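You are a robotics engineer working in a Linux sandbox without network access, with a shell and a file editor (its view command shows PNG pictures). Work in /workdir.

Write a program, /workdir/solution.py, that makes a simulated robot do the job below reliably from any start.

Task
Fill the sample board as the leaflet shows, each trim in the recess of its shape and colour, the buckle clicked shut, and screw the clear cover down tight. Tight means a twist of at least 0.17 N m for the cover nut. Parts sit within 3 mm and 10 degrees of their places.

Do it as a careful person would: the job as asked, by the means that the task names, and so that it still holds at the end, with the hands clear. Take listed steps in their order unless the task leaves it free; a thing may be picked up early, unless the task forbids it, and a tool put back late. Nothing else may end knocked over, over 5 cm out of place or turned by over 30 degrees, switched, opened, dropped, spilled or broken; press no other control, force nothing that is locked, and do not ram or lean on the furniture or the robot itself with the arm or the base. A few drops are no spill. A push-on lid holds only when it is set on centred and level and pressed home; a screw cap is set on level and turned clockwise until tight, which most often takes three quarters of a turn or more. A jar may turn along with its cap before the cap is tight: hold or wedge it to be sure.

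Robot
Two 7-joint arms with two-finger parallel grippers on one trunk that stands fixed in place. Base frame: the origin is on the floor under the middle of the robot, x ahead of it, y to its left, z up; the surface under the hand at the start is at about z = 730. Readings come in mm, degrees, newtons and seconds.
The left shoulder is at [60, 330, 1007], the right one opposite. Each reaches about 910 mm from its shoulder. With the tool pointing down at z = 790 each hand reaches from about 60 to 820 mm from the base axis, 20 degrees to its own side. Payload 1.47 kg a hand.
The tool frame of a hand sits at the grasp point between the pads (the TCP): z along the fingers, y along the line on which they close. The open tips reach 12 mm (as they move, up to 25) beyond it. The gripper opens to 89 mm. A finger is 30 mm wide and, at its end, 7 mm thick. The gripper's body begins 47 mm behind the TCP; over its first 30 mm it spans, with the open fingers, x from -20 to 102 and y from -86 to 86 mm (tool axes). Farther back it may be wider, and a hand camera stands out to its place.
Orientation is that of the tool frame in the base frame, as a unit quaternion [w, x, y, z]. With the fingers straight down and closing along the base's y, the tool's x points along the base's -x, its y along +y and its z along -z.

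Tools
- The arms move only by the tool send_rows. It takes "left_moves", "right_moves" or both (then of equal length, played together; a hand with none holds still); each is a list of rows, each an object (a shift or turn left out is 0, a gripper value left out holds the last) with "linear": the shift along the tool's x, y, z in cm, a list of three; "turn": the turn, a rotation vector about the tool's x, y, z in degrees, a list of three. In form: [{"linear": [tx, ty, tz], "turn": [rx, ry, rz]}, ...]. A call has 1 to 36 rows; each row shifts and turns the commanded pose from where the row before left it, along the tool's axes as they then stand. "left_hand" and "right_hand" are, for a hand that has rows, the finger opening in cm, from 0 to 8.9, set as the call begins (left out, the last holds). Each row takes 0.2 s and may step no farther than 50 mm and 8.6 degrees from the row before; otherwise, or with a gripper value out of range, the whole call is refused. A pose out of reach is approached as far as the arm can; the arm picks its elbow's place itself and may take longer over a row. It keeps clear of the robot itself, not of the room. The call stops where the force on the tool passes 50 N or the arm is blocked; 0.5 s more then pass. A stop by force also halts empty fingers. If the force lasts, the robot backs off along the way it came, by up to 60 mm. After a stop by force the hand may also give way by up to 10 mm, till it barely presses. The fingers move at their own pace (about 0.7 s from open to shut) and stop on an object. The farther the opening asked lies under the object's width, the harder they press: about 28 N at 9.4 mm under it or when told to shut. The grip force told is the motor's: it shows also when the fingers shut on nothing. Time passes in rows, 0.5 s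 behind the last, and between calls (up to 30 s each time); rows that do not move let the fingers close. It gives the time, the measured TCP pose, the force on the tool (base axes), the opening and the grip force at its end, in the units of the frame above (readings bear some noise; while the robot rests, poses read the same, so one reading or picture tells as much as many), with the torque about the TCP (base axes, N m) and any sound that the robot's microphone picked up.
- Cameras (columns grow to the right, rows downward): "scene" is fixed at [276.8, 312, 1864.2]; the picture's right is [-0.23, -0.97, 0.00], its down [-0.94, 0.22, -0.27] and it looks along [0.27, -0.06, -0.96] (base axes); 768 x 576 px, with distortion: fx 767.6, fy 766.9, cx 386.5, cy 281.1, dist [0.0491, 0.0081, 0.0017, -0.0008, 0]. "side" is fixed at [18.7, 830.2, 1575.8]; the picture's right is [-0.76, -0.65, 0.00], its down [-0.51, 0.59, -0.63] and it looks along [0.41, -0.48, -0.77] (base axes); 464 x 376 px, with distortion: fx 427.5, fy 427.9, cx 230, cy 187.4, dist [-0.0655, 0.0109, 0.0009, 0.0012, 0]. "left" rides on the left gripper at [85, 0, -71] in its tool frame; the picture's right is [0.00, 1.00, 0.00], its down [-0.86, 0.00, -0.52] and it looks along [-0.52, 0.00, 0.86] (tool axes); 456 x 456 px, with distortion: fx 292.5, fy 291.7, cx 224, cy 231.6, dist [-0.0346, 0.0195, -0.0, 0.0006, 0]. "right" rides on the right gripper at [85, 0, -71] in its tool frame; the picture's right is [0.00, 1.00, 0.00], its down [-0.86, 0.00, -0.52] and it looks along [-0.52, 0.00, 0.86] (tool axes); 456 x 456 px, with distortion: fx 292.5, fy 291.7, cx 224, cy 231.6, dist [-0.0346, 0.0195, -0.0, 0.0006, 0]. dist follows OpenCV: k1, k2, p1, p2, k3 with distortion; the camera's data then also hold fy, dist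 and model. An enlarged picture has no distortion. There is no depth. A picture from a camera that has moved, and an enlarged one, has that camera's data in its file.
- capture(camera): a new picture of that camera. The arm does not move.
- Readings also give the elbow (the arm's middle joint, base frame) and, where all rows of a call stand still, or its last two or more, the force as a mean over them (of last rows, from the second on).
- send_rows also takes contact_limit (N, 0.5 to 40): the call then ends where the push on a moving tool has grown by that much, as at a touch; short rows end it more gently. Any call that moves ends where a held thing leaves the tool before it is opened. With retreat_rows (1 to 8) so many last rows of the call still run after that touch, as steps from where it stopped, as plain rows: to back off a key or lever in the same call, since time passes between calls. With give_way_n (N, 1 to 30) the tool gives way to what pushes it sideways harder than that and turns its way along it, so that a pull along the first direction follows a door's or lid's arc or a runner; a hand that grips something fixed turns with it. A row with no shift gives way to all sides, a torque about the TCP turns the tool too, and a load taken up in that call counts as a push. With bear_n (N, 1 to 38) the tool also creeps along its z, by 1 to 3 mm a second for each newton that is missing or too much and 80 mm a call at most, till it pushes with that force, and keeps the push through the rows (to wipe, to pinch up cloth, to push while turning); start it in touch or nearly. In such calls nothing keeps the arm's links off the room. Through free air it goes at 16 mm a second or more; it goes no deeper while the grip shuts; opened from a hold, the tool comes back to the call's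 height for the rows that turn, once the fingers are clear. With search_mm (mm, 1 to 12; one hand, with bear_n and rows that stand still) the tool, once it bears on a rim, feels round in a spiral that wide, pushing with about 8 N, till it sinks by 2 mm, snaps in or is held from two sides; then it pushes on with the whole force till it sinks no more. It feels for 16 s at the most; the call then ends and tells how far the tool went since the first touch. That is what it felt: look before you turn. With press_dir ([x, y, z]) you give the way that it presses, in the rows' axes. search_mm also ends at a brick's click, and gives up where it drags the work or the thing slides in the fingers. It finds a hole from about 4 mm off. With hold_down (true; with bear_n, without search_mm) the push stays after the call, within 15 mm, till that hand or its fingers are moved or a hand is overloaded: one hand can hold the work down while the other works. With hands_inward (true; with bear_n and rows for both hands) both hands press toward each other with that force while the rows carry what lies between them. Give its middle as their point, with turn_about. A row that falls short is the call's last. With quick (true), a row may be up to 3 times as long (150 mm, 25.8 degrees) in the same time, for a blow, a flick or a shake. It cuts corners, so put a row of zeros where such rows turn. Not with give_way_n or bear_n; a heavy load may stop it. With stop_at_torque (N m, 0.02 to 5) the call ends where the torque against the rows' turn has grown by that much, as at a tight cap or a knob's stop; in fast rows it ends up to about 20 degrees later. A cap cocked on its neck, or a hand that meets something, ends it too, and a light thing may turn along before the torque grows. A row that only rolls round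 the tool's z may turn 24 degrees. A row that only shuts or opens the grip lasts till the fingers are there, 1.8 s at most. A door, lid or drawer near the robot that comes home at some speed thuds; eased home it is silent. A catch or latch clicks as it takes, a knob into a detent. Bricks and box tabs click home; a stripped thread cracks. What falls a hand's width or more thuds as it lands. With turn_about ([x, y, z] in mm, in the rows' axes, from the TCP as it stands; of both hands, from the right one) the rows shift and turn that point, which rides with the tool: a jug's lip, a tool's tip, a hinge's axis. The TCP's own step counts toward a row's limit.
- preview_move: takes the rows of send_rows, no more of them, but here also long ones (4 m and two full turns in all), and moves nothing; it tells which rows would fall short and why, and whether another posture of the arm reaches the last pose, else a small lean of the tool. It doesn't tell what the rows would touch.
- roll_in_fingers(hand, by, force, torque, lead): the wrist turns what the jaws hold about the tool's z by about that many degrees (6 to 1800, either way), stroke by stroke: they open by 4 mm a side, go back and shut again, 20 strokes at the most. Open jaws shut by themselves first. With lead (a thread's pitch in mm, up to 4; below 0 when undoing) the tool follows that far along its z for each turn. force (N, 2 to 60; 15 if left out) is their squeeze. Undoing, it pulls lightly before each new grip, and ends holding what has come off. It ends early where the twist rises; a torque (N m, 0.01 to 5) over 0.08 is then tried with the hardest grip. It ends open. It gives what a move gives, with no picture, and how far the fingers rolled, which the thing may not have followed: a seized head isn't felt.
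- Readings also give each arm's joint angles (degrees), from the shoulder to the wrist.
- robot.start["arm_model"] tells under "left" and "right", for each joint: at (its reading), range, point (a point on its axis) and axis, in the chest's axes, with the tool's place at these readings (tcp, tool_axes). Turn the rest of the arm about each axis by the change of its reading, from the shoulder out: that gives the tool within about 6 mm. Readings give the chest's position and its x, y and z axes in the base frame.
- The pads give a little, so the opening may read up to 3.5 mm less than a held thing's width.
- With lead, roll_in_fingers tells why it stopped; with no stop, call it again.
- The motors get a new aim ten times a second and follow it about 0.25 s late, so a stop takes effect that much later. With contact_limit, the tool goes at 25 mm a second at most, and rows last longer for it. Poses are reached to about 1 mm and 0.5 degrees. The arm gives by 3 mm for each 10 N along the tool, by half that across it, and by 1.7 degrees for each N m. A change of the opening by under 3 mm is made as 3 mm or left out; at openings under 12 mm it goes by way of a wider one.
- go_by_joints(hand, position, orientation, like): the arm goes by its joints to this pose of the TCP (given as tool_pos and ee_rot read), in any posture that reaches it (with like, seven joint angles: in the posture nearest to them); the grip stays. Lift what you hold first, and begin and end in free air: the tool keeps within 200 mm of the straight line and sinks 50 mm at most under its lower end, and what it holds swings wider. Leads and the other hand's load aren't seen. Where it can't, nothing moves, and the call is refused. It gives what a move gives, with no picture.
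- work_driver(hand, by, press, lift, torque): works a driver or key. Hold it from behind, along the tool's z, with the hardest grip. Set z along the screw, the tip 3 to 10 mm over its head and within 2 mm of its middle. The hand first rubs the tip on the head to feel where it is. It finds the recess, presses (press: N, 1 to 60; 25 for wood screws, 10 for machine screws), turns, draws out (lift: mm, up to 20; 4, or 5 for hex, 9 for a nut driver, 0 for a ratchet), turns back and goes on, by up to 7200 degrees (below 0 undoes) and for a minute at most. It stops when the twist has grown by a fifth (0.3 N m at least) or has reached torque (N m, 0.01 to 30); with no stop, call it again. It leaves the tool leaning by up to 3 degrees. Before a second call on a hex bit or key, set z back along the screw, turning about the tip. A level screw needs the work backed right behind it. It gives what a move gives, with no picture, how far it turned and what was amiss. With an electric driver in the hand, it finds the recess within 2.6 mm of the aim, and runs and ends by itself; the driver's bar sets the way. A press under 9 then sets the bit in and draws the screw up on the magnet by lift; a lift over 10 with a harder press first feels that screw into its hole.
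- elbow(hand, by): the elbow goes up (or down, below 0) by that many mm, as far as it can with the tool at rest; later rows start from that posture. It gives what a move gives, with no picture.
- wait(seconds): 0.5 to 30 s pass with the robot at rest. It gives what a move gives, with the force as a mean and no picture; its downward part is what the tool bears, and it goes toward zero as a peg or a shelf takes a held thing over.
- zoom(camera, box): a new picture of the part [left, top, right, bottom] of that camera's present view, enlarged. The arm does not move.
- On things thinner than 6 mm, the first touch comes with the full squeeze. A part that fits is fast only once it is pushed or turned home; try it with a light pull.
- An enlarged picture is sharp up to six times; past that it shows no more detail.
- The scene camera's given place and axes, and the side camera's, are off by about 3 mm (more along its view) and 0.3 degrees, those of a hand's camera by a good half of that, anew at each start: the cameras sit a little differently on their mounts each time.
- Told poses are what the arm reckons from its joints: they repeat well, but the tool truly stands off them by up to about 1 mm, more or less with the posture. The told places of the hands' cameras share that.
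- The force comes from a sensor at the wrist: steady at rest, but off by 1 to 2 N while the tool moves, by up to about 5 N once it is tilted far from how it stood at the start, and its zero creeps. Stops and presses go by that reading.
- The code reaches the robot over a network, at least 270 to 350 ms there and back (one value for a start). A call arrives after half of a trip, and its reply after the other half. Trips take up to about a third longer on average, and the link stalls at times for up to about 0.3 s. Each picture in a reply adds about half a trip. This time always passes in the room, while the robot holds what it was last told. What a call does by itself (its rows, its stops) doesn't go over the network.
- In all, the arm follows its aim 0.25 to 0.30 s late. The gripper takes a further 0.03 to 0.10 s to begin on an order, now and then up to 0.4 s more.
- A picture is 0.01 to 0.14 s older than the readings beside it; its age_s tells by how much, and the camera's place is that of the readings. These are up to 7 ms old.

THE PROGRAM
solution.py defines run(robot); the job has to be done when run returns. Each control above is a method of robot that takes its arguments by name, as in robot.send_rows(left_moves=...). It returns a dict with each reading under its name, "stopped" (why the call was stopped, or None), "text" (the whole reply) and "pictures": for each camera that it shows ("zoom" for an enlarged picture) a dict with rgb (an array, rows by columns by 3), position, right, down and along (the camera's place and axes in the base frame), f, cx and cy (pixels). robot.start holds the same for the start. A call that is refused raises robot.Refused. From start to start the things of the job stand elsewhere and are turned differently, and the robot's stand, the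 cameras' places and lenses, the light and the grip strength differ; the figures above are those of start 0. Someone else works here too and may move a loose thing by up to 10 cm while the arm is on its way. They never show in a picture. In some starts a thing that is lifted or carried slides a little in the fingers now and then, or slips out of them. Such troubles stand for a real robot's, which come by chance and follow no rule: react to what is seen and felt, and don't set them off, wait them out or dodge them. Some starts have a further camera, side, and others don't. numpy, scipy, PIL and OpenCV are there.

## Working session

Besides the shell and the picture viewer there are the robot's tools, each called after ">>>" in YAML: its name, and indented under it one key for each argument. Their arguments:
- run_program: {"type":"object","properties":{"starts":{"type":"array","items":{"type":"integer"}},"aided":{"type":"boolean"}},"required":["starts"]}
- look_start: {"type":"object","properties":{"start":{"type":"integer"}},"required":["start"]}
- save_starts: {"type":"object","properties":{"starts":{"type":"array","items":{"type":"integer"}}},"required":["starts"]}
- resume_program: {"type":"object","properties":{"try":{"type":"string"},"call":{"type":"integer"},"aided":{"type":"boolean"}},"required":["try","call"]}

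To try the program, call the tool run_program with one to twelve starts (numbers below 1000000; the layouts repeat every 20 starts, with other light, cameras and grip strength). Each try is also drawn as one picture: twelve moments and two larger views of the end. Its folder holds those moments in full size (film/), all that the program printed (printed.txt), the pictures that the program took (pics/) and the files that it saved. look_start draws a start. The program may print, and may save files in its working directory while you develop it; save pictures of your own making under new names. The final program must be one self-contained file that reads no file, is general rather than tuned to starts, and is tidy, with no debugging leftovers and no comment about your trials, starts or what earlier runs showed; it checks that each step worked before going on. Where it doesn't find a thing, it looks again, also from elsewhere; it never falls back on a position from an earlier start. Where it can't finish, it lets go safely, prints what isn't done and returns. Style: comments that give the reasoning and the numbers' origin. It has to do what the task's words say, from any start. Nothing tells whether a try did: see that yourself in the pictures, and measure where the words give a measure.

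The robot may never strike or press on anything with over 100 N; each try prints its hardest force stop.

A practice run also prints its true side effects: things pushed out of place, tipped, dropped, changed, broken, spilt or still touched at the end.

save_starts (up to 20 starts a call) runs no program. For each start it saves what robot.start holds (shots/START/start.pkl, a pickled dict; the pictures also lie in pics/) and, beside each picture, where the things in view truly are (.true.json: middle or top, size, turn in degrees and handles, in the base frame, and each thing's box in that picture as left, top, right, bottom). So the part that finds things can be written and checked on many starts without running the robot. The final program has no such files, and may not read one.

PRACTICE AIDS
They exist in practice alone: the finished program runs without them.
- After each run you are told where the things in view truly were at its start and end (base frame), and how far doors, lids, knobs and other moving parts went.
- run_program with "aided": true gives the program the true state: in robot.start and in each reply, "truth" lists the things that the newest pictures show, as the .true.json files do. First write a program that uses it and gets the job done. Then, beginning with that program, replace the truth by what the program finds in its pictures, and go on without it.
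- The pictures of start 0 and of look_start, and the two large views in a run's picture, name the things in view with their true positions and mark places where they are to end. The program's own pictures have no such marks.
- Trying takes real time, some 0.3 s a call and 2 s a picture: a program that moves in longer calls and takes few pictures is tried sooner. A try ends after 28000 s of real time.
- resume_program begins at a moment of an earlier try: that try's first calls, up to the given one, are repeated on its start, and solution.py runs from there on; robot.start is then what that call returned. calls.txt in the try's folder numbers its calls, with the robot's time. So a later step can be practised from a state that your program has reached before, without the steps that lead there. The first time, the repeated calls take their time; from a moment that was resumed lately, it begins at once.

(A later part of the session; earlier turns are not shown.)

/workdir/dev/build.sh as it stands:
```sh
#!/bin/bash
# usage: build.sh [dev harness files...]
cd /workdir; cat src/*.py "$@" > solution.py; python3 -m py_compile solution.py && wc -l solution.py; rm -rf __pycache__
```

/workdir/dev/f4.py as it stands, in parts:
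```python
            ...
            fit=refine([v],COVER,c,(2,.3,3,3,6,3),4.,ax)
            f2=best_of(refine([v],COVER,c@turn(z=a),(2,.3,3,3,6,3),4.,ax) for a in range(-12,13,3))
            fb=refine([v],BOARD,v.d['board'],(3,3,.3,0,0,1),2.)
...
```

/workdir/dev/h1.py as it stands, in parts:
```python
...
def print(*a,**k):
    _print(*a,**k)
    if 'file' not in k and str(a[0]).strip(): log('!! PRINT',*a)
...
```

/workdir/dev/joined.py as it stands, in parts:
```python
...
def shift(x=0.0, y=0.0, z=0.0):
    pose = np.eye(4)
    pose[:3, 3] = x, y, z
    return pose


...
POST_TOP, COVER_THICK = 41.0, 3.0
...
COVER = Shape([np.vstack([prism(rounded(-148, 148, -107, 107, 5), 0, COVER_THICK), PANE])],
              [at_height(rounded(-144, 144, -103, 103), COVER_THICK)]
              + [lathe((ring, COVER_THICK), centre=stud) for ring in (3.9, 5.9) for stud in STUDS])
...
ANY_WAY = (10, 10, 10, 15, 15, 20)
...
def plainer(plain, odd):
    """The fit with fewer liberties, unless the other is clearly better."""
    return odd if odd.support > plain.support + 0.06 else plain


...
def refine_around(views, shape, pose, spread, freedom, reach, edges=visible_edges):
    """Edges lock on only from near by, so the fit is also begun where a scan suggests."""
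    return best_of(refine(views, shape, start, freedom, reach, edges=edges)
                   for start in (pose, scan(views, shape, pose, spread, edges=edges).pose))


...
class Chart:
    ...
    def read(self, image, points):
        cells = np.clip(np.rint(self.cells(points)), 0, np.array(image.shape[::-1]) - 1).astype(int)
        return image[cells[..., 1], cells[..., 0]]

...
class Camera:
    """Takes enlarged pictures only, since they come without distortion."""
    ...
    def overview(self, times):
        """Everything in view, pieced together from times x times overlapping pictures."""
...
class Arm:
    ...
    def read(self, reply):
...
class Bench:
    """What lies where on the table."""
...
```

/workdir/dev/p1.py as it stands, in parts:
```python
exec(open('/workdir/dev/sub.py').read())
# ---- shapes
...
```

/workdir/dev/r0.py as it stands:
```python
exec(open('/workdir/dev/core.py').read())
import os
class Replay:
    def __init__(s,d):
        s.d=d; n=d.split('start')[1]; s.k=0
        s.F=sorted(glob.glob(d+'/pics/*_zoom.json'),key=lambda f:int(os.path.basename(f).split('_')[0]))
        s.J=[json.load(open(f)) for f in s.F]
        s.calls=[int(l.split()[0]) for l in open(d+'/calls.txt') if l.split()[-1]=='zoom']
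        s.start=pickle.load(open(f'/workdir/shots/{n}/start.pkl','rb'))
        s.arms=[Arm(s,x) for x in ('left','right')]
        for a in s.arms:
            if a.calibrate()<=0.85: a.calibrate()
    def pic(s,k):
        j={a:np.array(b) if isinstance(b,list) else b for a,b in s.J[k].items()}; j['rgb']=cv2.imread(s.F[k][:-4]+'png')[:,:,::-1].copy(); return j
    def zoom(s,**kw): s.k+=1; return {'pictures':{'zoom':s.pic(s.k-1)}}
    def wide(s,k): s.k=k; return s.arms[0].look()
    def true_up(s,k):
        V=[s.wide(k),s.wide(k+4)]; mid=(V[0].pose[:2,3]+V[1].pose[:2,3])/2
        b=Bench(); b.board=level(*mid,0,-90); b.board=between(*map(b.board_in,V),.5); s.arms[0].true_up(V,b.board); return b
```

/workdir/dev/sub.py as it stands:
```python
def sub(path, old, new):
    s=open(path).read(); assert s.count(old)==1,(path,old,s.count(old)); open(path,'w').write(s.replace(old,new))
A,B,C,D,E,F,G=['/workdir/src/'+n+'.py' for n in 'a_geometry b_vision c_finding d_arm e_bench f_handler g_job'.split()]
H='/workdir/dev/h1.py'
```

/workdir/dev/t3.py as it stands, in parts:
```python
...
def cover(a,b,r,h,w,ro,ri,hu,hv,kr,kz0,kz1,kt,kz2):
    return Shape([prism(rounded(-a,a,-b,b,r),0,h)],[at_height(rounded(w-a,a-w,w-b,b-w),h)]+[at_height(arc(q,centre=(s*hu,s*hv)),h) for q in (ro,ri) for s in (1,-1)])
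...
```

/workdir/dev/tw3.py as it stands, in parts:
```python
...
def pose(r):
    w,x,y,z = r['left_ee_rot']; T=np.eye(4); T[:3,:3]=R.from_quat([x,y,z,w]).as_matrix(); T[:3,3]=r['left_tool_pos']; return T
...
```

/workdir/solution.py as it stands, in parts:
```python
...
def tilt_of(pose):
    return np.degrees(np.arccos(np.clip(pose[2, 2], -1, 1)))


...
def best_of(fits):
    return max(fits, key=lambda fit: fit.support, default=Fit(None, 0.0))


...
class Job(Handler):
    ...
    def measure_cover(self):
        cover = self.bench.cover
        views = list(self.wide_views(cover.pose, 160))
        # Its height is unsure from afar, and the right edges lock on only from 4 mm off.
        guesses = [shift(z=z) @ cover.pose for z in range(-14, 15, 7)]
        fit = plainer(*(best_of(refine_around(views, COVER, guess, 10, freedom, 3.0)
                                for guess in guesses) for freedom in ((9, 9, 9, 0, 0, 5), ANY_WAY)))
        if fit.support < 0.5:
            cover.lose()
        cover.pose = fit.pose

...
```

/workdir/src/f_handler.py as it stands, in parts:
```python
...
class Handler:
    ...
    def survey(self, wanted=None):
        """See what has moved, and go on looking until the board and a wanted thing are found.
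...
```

View /workdir/dev/v.png

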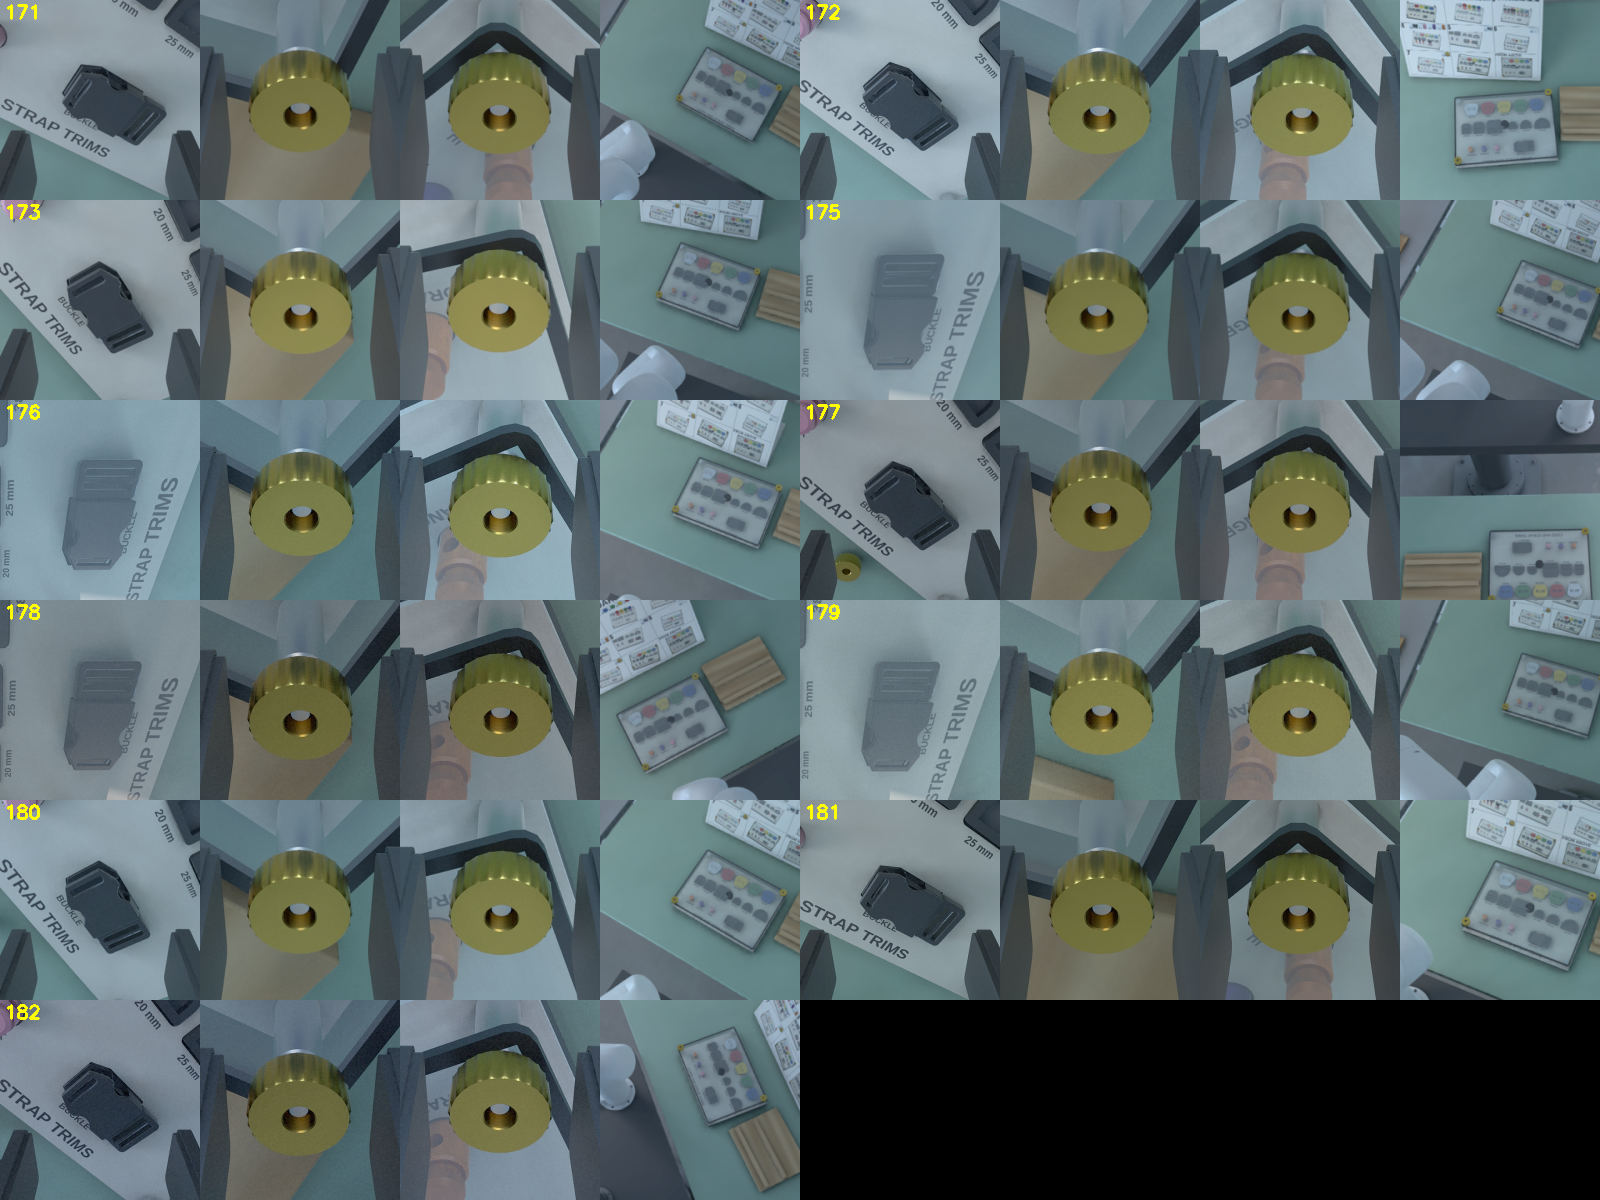

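```bash
cd /workdir && cat > dev/r7.py <<'EOF'
exec(open('/workdir/dev/r0.py').read())
from multiprocessing import Pool
def one(d):
    r=Replay(d); out=[d[-3:]]
    scene=Camera(r,'scene'); bench=Bench(); v=scene.overview(3); bench.survey(v)
    J=r.J; same=lambda a,b: np.allclose(J[a]['position'],J[b]['position'],atol=1)
    W=[k for k in range(1,len(J)-4) if J[k]['position'][2]<1200 and all(same(k,k+i) for i in range(4)) and not same(k,k-1) and not same(k,k+4)]
    P=[k for k in W if k+4 in W]
    b=r.true_up(P[0])
    for k in P[1:]:
        V=[r.wide(k),r.wide(k+4)]; mid=(V[0].pose[:3,3]+V[1].pose[:3,3])/2
        if abs(mid[2]-261)<5: continue
        c=b.board@shift(z=POST_TOP) if norm(mid[:2]-b.board[:2,3])<30 else bench.cover.pose
        if c is None: continue
        row=[]
        for z in range(-14,15,7):
            f=plainer(*(refine_around(V,COVER,shift(z=z)@c,10,fr,3.0) for fr in ((9,9,9,0,0,5),ANY_WAY))); row.append(f'{f.pose[2,3]:5.1f}/{f.support:.2f}')
        out.append(' '.join(row))
    return ' | '.join(out)
with Pool(4) as p:
    for o in p.map(one,sorted(glob.glob('/workdir/runs/085_start*'))+sorted(glob.glob('/workdir/runs/073_start*'))): print(o)
EOF
timeout 560 python3 dev/r7.py
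```

```text
171 |  -7.1/0.30  -3.6/0.50   1.6/0.70   5.3/0.57   8.6/0.37 | -10.4/0.33  -1.7/0.40   1.6/0.55   5.5/0.32   8.4/0.35 | -14.0/0.00  -7.0/0.00  -0.0/0.00   7.0/0.00  14.0/0.00 |  27.4/0.35  34.9/0.50  42.6/0.77  46.2/0.43  55.4/0.34
172 |  -6.4/0.49  -2.5/0.59   1.5/0.73   6.6/0.63   7.7/0.35 |  -7.9/0.35  -1.9/0.54   1.2/0.77   6.2/0.33   5.1/0.37 | -11.1/0.00  -4.1/0.00   2.9/0.00   9.9/0.00  16.9/0.00 |  29.1/0.30  36.7/0.43  42.3/0.82  42.3/0.82  49.6/0.42
173 |  -6.7/0.44  -2.9/0.64   1.4/0.74   5.2/0.58  11.6/0.41 |  -6.0/0.33  -1.6/0.45   1.4/0.68   1.9/0.41   6.4/0.36 | -14.0/0.00  -7.0/0.00   0.0/0.00   7.0/0.00  14.0/0.00 |  27.5/0.47  37.4/0.54  42.2/0.81  46.4/0.63  46.6/0.53
174 | -12.8/0.25  -5.1/0.37  -3.3/0.45   1.9/0.51   5.0/0.52 | -13.5/0.23  -7.1/0.32  -2.3/0.45   1.0/0.80   2.6/0.42 | -12.6/0.28  -5.0/0.36  -3.6/0.44   3.8/0.54   5.1/0.49 | -17.0/0.23  -6.8/0.31  -2.3/0.46   1.0/0.81   3.6/0.36 | -12.0/0.39  -6.7/0.42  -6.0/0.52   1.2/0.68   7.2/0.64 | -15.4/0.36   2.6/0.58  -2.7/0.68   1.8/0.91   6.0/0.76 | -31.3/0.15  -8.6/0.37 -17.5/0.54   5.9/0.85   6.2/0.84 | -19.8/0.29  -6.6/0.45  -2.3/0.61  -0.3/0.63   6.5/0.44 | -20.0/0.33  -6.7/0.46  -2.8/0.55  -1.9/0.67   2.7/0.81 | -18.4/0.00 -11.4/0.00  -4.4/0.00   2.6/0.00   9.6/0.00 | -18.4/0.00 -11.4/0.00  -4.4/0.00   2.6/0.00   9.6/0.00 | -18.4/0.00 -11.4/0.00  -4.4/0.00   2.6/0.00   9.6/0.00 | -18.4/0.00 -11.4/0.00  -4.4/0.00   2.6/0.00   9.6/0.00 | -18.0/0.16 -10.2/0.46  -1.7/0.78   1.5/0.82   5.5/0.85 | -15.1/0.25  -7.8/0.44  -2.7/0.60   4.1/0.55   4.5/0.55 | -17.5/0.23  -7.0/0.31  -2.2/0.45   1.0/0.58   3.3/0.49 | -11.1/0.38  -8.0/0.45  -2.8/0.60   0.7/0.89   4.3/0.54 | -16.9/0.23  -7.0/0.30  -2.8/0.46   0.9/0.81   2.1/0.43 | -11.0/0.37  -8.3/0.41  -2.6/0.60   0.9/0.88   4.5/0.54 | -16.3/0.22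  -6.3/0.31  -2.3/0.41   1.0/0.80   1.0/0.63 | -12.0/0.35  -6.5/0.43  -3.7/0.50   1.0/0.64   7.0/0.63 | -12.3/0.38   1.8/0.57  -7.3/0.66   1.4/0.91   5.6/0.75 | -31.3/0.13 -11.7/0.30  -3.1/0.60   7.2/0.72   2.5/0.84 | -20.6/0.30  -6.6/0.47  -2.3/0.60   3.6/0.64   7.0/0.44 | -20.6/0.34 -11.0/0.50  -2.2/0.52   2.8/0.66   5.9/0.61 | -18.4/0.00 -11.4/0.00  -4.4/0.00   2.6/0.00   9.6/0.00 | -18.4/0.00 -11.4/0.00  -4.4/0.00   2.6/0.00   9.6/0.00 | -18.4/0.00 -11.4/0.00  -4.4/0.00   2.6/0.00   9.6/0.00 | -18.4/0.00 -11.4/0.00  -4.4/0.00   2.6/0.00   9.6/0.00 | -20.3/0.16 -10.4/0.38  -1.3/0.72   1.7/0.83   5.3/0.80 | -11.3/0.37  -8.0/0.44  -2.9/0.59   0.6/0.88   4.4/0.55 | -17.2/0.23  -7.1/0.31  -2.5/0.45   0.9/0.81   2.1/0.43 | -14.7/0.25  -7.8/0.51  -2.8/0.60   0.7/0.88   4.4/0.55 | -17.4/0.23  -7.2/0.31  -2.4/0.43   1.0/0.79   2.8/0.42 | -20.9/0.18  -5.2/0.37  -3.7/0.44   3.8/0.51   4.9/0.50 | -16.6/0.24  -6.7/0.30  -2.5/0.39   1.0/0.83   4.6/0.40 | -11.7/0.35  -6.3/0.44  -2.9/0.56   1.2/0.67   7.1/0.64 | -18.3/0.39  -5.7/0.44  -7.1/0.67   1.6/0.91   5.8/0.77 | -29.5/0.13  -7.8/0.27 -19.7/0.49  -0.5/0.87   2.5/0.83 | -19.0/0.30  -7.4/0.40  -2.4/0.59   3.7/0.65   5.2/0.46 | -19.6/0.30  -8.9/0.61  -1.9/0.53   3.6/0.67   3.6/0.67 | -18.4/0.00 -11.4/0.00  -4.4/0.00   2.6/0.00   9.6/0.00 | -18.4/0.00 -11.4/0.00  -4.4/0.00   2.6/0.00   9.6/0.00 | -18.4/0.00 -11.4/0.00  -4.4/0.00   2.6/0.00   9.6/0.00 | -18.4/0.00 -11.4/0.00  -4.4/0.00   2.6/0.00   9.6/0.00 | -20.4/0.14  -8.5/0.45  -3.9/0.78   1.6/0.83   5.2/0.80 | -12.7/0.27  -7.0/0.39  -3.4/0.42   1.3/0.79   5.0/0.60 | -14.1/0.21  -8.3/0.33  -2.1/0.45   0.9/0.74   3.4/0.41 | -12.1/0.26  -8.6/0.48  -2.7/0.59   0.6/0.80   4.6/0.55 | -17.3/0.23  -7.9/0.32  -2.2/0.44   1.0/0.80   2.8/0.41 | -11.2/0.37  -8.7/0.47  -2.7/0.59   0.8/0.88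   4.5/0.55 | -17.3/0.23  -7.1/0.31  -0.1/0.36   0.9/0.82   3.7/0.44 | -12.0/0.37  -6.5/0.43  -3.7/0.47   1.1/0.67   7.1/0.64 | -11.0/0.36  -6.0/0.46  -7.6/0.68   1.2/0.92   6.2/0.82 | -30.3/0.14 -18.8/0.35 -10.1/0.52  -1.4/0.86  -0.4/0.81 | -18.5/0.28  -6.0/0.58  -2.4/0.51   3.8/0.63   5.7/0.47 | -19.8/0.29  -6.1/0.64  -1.9/0.62   2.7/0.67   7.8/0.57 | -18.4/0.00 -11.4/0.00  -4.4/0.00   2.6/0.00   9.6/0.00 | -18.4/0.00 -11.4/0.00  -4.4/0.00   2.6/0.00   9.6/0.00 | -18.4/0.00 -11.4/0.00  -4.4/0.00   2.6/0.00   9.6/0.00 | -18.4/0.00 -11.4/0.00  -4.4/0.00   2.6/0.00   9.6/0.00 | -18.2/0.16  -8.6/0.46  -3.8/0.78   1.7/0.83   5.3/0.80 | -11.1/0.37  -7.8/0.50  -2.7/0.59   4.4/0.61   4.4/0.55
175 |  -9.0/0.44  -2.3/0.51   0.5/0.70   3.6/0.49   9.1/0.46 |  -6.4/0.36  -6.6/0.36   0.5/0.74   0.5/0.74   5.4/0.41 | -13.9/0.05 -17.1/0.05   0.4/0.06   5.1/0.04  19.1/0.04 |  29.6/0.32  36.1/0.48  41.3/0.70  41.3/0.70  57.8/0.31
176 |  -4.5/0.54  -2.7/0.67   1.1/0.82   5.0/0.63  10.3/0.45 |  -5.8/0.42  -4.1/0.40   1.2/0.67   4.3/0.41   5.7/0.39 |  -9.5/0.16  -3.1/0.16   2.4/0.00   9.1/0.00  16.7/0.00 |  28.9/0.52  37.9/0.52  42.1/0.82  46.1/0.49  49.8/0.27
177 | -10.4/0.35  -5.7/0.50   1.7/0.74   5.4/0.61   6.2/0.49 | -10.2/0.37  -3.9/0.35   1.5/0.70   1.5/0.70   9.3/0.37 | -14.0/0.00  -7.0/0.00   0.0/0.00   7.0/0.00  14.0/0.00 |  30.5/0.35  37.1/0.50  42.5/0.81  46.6/0.48  57.7/0.26
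178 |  -7.9/0.47  -5.7/0.51   1.1/0.77   4.9/0.61   8.4/0.47 |  -5.9/0.39  -5.7/0.44   1.0/0.79   1.0/0.79   6.4/0.42 | -20.4/0.16  -3.7/0.18   1.9/0.22   5.2/0.00  14.1/0.00 |  28.7/0.36  36.7/0.57  41.9/0.83  46.0/0.52  49.0/0.39
179 |  -3.8/0.52   1.2/0.82   4.5/0.61  10.1/0.49  21.4/0.30 |  -3.0/0.41   0.9/0.59   3.5/0.55   4.8/0.40  17.5/0.34 | -14.3/0.08  -1.0/0.08   4.6/0.08  17.0/0.06  17.6/0.19 |  31.4/0.36  37.1/0.47  42.3/0.80  46.2/0.45  49.8/0.27
180 |  22.8/0.48  38.6/0.20  42.0/0.21  46.7/0.20  50.0/0.20 |  -2.4/0.63  -2.4/0.64   4.6/0.49   7.1/0.39  16.5/0.25 |  -1.9/0.51   1.9/0.81   1.9/0.81   8.1/0.30  17.9/0.28 |  -5.8/0.00   1.2/0.00   8.2/0.00  15.2/0.00  22.2/0.00 |  29.7/0.51  36.7/0.55  42.6/0.83  46.9/0.63  51.4/0.42
181 |  -6.5/0.47   1.0/0.84   5.0/0.70   6.1/0.61  12.7/0.41 |  -3.9/0.39  -0.1/0.55   4.4/0.42   4.4/0.42  14.5/0.26 |  -9.1/0.00  -2.1/0.00   4.9/0.00  11.9/0.00  18.9/0.00 |  28.2/0.40  35.5/0.54  42.0/0.85  42.0/0.85  54.6/0.35
182 |  -4.5/0.52   0.9/0.83   1.0/0.67   6.4/0.60  11.6/0.36 |  -3.7/0.39   0.9/0.67   0.8/0.60   1.2/0.51  13.4/0.30 |  -9.2/0.00  -2.2/0.00   4.8/0.00  11.8/0.00  18.8/0.00 |  28.3/0.38  37.0/0.58  42.0/0.85  42.0/0.85  50.3/0.32
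159 |  -1.3/0.51   1.0/0.83   4.5/0.56   9.6/0.56  19.6/0.34 |  -3.2/0.42   1.0/0.69   5.6/0.45  10.7/0.27  19.3/0.33 |  -9.0/0.08  -4.6/0.07   6.6/0.11   8.5/0.18  12.9/0.17 |  28.5/0.39  36.9/0.49  41.8/0.82  45.8/0.44  49.6/0.26
160 |  -9.0/0.43  -4.0/0.56  -0.1/0.73   4.0/0.56   9.1/0.40 |  -8.8/0.35  -5.4/0.40  -0.6/0.65   3.8/0.51   4.1/0.46 | -14.0/0.00  -7.0/0.00   0.0/0.00   7.0/0.00  14.0/0.00 |  26.9/0.46  35.0/0.57  40.7/0.80  45.0/0.54  45.0/0.52
161 |  -5.7/0.35  -4.6/0.43   1.2/0.72   6.9/0.59   6.9/0.59 |  -7.0/0.33  -3.9/0.40   0.8/0.75   5.0/0.41   5.0/0.41 | -14.0/0.00  -7.0/0.00  -0.0/0.00   7.0/0.00  14.0/0.00 |  27.4/0.38  35.1/0.51  41.6/0.79  41.6/0.79  53.5/0.37
162 |  -9.1/0.32  -6.5/0.39   0.9/0.70   5.1/0.63   6.4/0.56 | -10.2/0.24  -7.7/0.39  -0.7/0.51   0.8/0.62   4.5/0.39 | -15.8/0.00  -8.8/0.00  -1.8/0.00   5.2/0.00  12.2/0.00 |  28.1/0.36  36.3/0.45  41.6/0.77  45.7/0.55  46.1/0.52
163 | -11.1/0.39  -4.5/0.54   1.3/0.77   4.7/0.64   7.7/0.43 |  -6.0/0.34  -4.3/0.42   1.3/0.68   1.8/0.55   8.0/0.31 | -21.0/0.12 -10.1/0.11  -3.3/0.11   6.9/0.14  11.4/0.16 |  31.0/0.37  37.4/0.52  42.1/0.74  42.1/0.74  48.0/0.29
164 |  -5.9/0.49  -2.6/0.59   4.8/0.71   6.0/0.60  10.9/0.42 |  -5.0/0.42  -3.6/0.39   0.7/0.71   4.4/0.47  11.3/0.27 | -10.4/0.00  -3.4/0.00   3.6/0.00  10.6/0.00  17.6/0.00 |  30.7/0.40  35.9/0.61  41.7/0.75  45.4/0.44  77.1/0.33
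165 |  -5.6/0.42  -5.5/0.48   1.2/0.81   4.5/0.53   7.9/0.41 |  -8.6/0.27  -2.7/0.36   0.9/0.73   0.9/0.73   5.6/0.36 | -14.0/0.00  -7.0/0.00  -0.0/0.00   7.0/0.00  14.0/0.00 |  27.6/0.40  36.3/0.37  41.9/0.82  41.9/0.82  54.6/0.37
166 |  -5.6/0.35  -3.9/0.45   2.2/0.55   5.7/0.52   7.8/0.57 |  -7.4/0.31  -3.0/0.43   0.8/0.55   4.4/0.44   4.4/0.44 | -14.0/0.00  -7.0/0.00  -0.0/0.00   7.0/0.00  14.0/0.00 |  27.7/0.36  35.7/0.49  42.2/0.80  42.2/0.80  52.7/0.32
167 |  -8.2/0.45  -5.8/0.48  -3.1/0.61   4.5/0.58   5.8/0.50 |  -9.8/0.30  -4.0/0.38   0.6/0.69   2.9/0.49   5.1/0.39 | -15.8/0.00  -8.8/0.00  -1.8/0.00   5.2/0.00  12.2/0.00 |  30.7/0.36  37.1/0.47  41.5/0.80  45.5/0.44  48.9/0.28
168 |  -6.8/0.36  -4.5/0.57   1.1/0.67   1.1/0.67   8.0/0.51 |  -8.2/0.38  -5.2/0.40   1.0/0.69   4.3/0.36   7.7/0.45 | -15.6/0.05  -8.9/0.03   2.6/0.05   7.7/0.04  13.0/0.02 |  27.6/0.35  35.6/0.49  42.0/0.80  42.0/0.80  53.5/0.33
169 |  -6.0/0.50  -5.9/0.47   1.0/0.76   3.9/0.56   5.4/0.57 |  -9.4/0.33  -2.5/0.45   0.7/0.82   4.1/0.50  10.9/0.32 | -12.9/0.09  -4.7/0.07   6.1/0.05   5.6/0.05  12.0/0.19 |  28.7/0.29  36.5/0.58  41.7/0.85  45.8/0.47  49.3/0.27
170 |  -4.2/0.44  -1.0/0.54   1.6/0.73  10.1/0.45  20.5/0.34 |  -5.1/0.39   0.9/0.64   1.2/0.64   6.9/0.39  12.7/0.27 | -11.1/0.04  -1.4/0.03   1.2/0.03  20.3/0.01  15.4/0.02 |  29.2/0.33  36.3/0.44  42.3/0.74  42.3/0.74  53.1/0.33
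```

```bash
cd /workdir && python3 - <<'EOF'
exec(open('dev/sub.py').read())
sub(G,'''        # Its height is unsure from afar, and the right edges lock on only from 4 mm off.
        guesses = [shift(z=z) @ cover.pose for z in range(-14, 15, 7)]
''','''        # Its height is unsure from afar, and from 3 mm off a fit may lock on the wrong edges.
        guesses = [shift(z=z) @ cover.pose for z in range(-12, 13, 3)]
''')
s=open('dev/r7.py').read()
s=s.replace("range(-14,15,7)","range(-12,13,3)").replace("row.append(f'{f.pose[2,3]:5.1f}/{f.support:.2f}')","row.append(f)").replace("out.append(' '.join(row))","f=best_of(row); out.append(f'{f.pose[2,3]:5.1f} t{tilt_of(f.pose):.1f}/{f.support:.2f}')").replace("for k in P[1:]:","for k in P[1:7]:")
open('dev/r7.py','w').write(s)
EOF
dev/build.sh; awk 'length>100' solution.py; timeout 560 python3 dev/r7.py; cp solution.py dev/solution_092.py; rm -rf dev/src_092; cp -r src dev/src_092
```

```text
2527 solution.py
171 |   1.6 t0.0/0.70 |   1.5 t0.0/0.68 | -12.0 t0.0/0.00 |  42.6 t0.0/0.77
172 |   1.5 t0.1/0.73 |   1.2 t0.1/0.77 |  -9.1 t0.1/0.00 |  42.3 t0.0/0.82
173 |   1.4 t0.0/0.74 |   1.4 t0.0/0.69 | -12.0 t0.0/0.00 |  42.2 t0.0/0.81
174 |   4.9 t0.3/0.59 |   1.0 t0.1/0.80
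175 |   0.5 t0.0/0.70 |   0.6 t0.0/0.74 |   1.3 t0.0/0.06 |  41.2 t0.0/0.70
176 |   1.1 t0.2/0.82 |   1.2 t0.2/0.67 |   6.8 t0.2/0.20 |  42.1 t0.0/0.82
177 |   1.7 t0.0/0.74 |   1.5 t0.0/0.70 | -12.0 t0.0/0.00 |  42.5 t0.0/0.81
178 |   1.1 t0.0/0.77 |   1.0 t0.0/0.79 |   1.3 t0.0/0.23 |  41.9 t0.0/0.83
179 |   1.2 t0.0/0.82 |   0.9 t0.0/0.72 |  -2.2 t0.0/0.09 |  42.3 t0.0/0.81
180 |  22.8 t0.0/0.48 |  -2.4 t0.2/0.64 |   1.9 t0.2/0.81 |  -3.8 t0.2/0.00 |  42.6 t0.0/0.83
181 |   1.0 t0.1/0.84 |   0.8 t0.1/0.77 |  -7.1 t0.1/0.00 |  42.0 t0.0/0.86
182 |   0.9 t0.0/0.83 |   0.8 t0.0/0.78 |  -7.2 t0.4/0.00 |  42.0 t0.0/0.85
159 |   1.0 t0.2/0.83 |   1.0 t0.2/0.69 |  16.6 t31.3/0.22 |  41.8 t0.0/0.82
160 |  -0.1 t0.4/0.73 |  -0.6 t0.0/0.65 | -12.0 t0.0/0.00 |  40.7 t0.0/0.80
161 |   1.2 t0.3/0.72 |   0.8 t0.0/0.75 | -12.0 t0.0/0.00 |  41.6 t0.0/0.79
162 |   0.9 t0.2/0.70 |   0.6 t0.2/0.78 | -13.8 t0.2/0.00 |  41.6 t0.0/0.77
163 |   1.3 t0.0/0.77 |   1.3 t0.0/0.68 |  10.6 t0.0/0.17 |  42.1 t0.0/0.74
164 |   0.8 t0.2/0.84 |   0.7 t0.2/0.71 |  -8.4 t0.2/0.00 |  41.7 t0.0/0.75
165 |   1.2 t0.0/0.81 |   0.9 t0.0/0.73 | -12.0 t0.0/0.00 |  41.9 t0.0/0.82
166 |   6.8 t0.2/0.64 |   0.8 t0.0/0.70 | -12.0 t0.0/0.00 |  42.2 t0.0/0.80
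167 |   0.4 t0.3/0.64 |   0.6 t0.1/0.69 | -13.8 t0.3/0.00 |  41.5 t0.0/0.80
168 |   1.1 t0.0/0.67 |   1.0 t0.0/0.69 | -12.2 t0.0/0.05 |  42.0 t0.0/0.80
169 |   1.0 t0.0/0.76 |   0.7 t0.0/0.82 |  10.9 t29.8/0.19 |  41.7 t0.0/0.85
170 |   1.5 t0.1/0.79 |   1.2 t0.2/0.64 |  12.2 t0.2/0.04 |  42.3 t0.0/0.74
```

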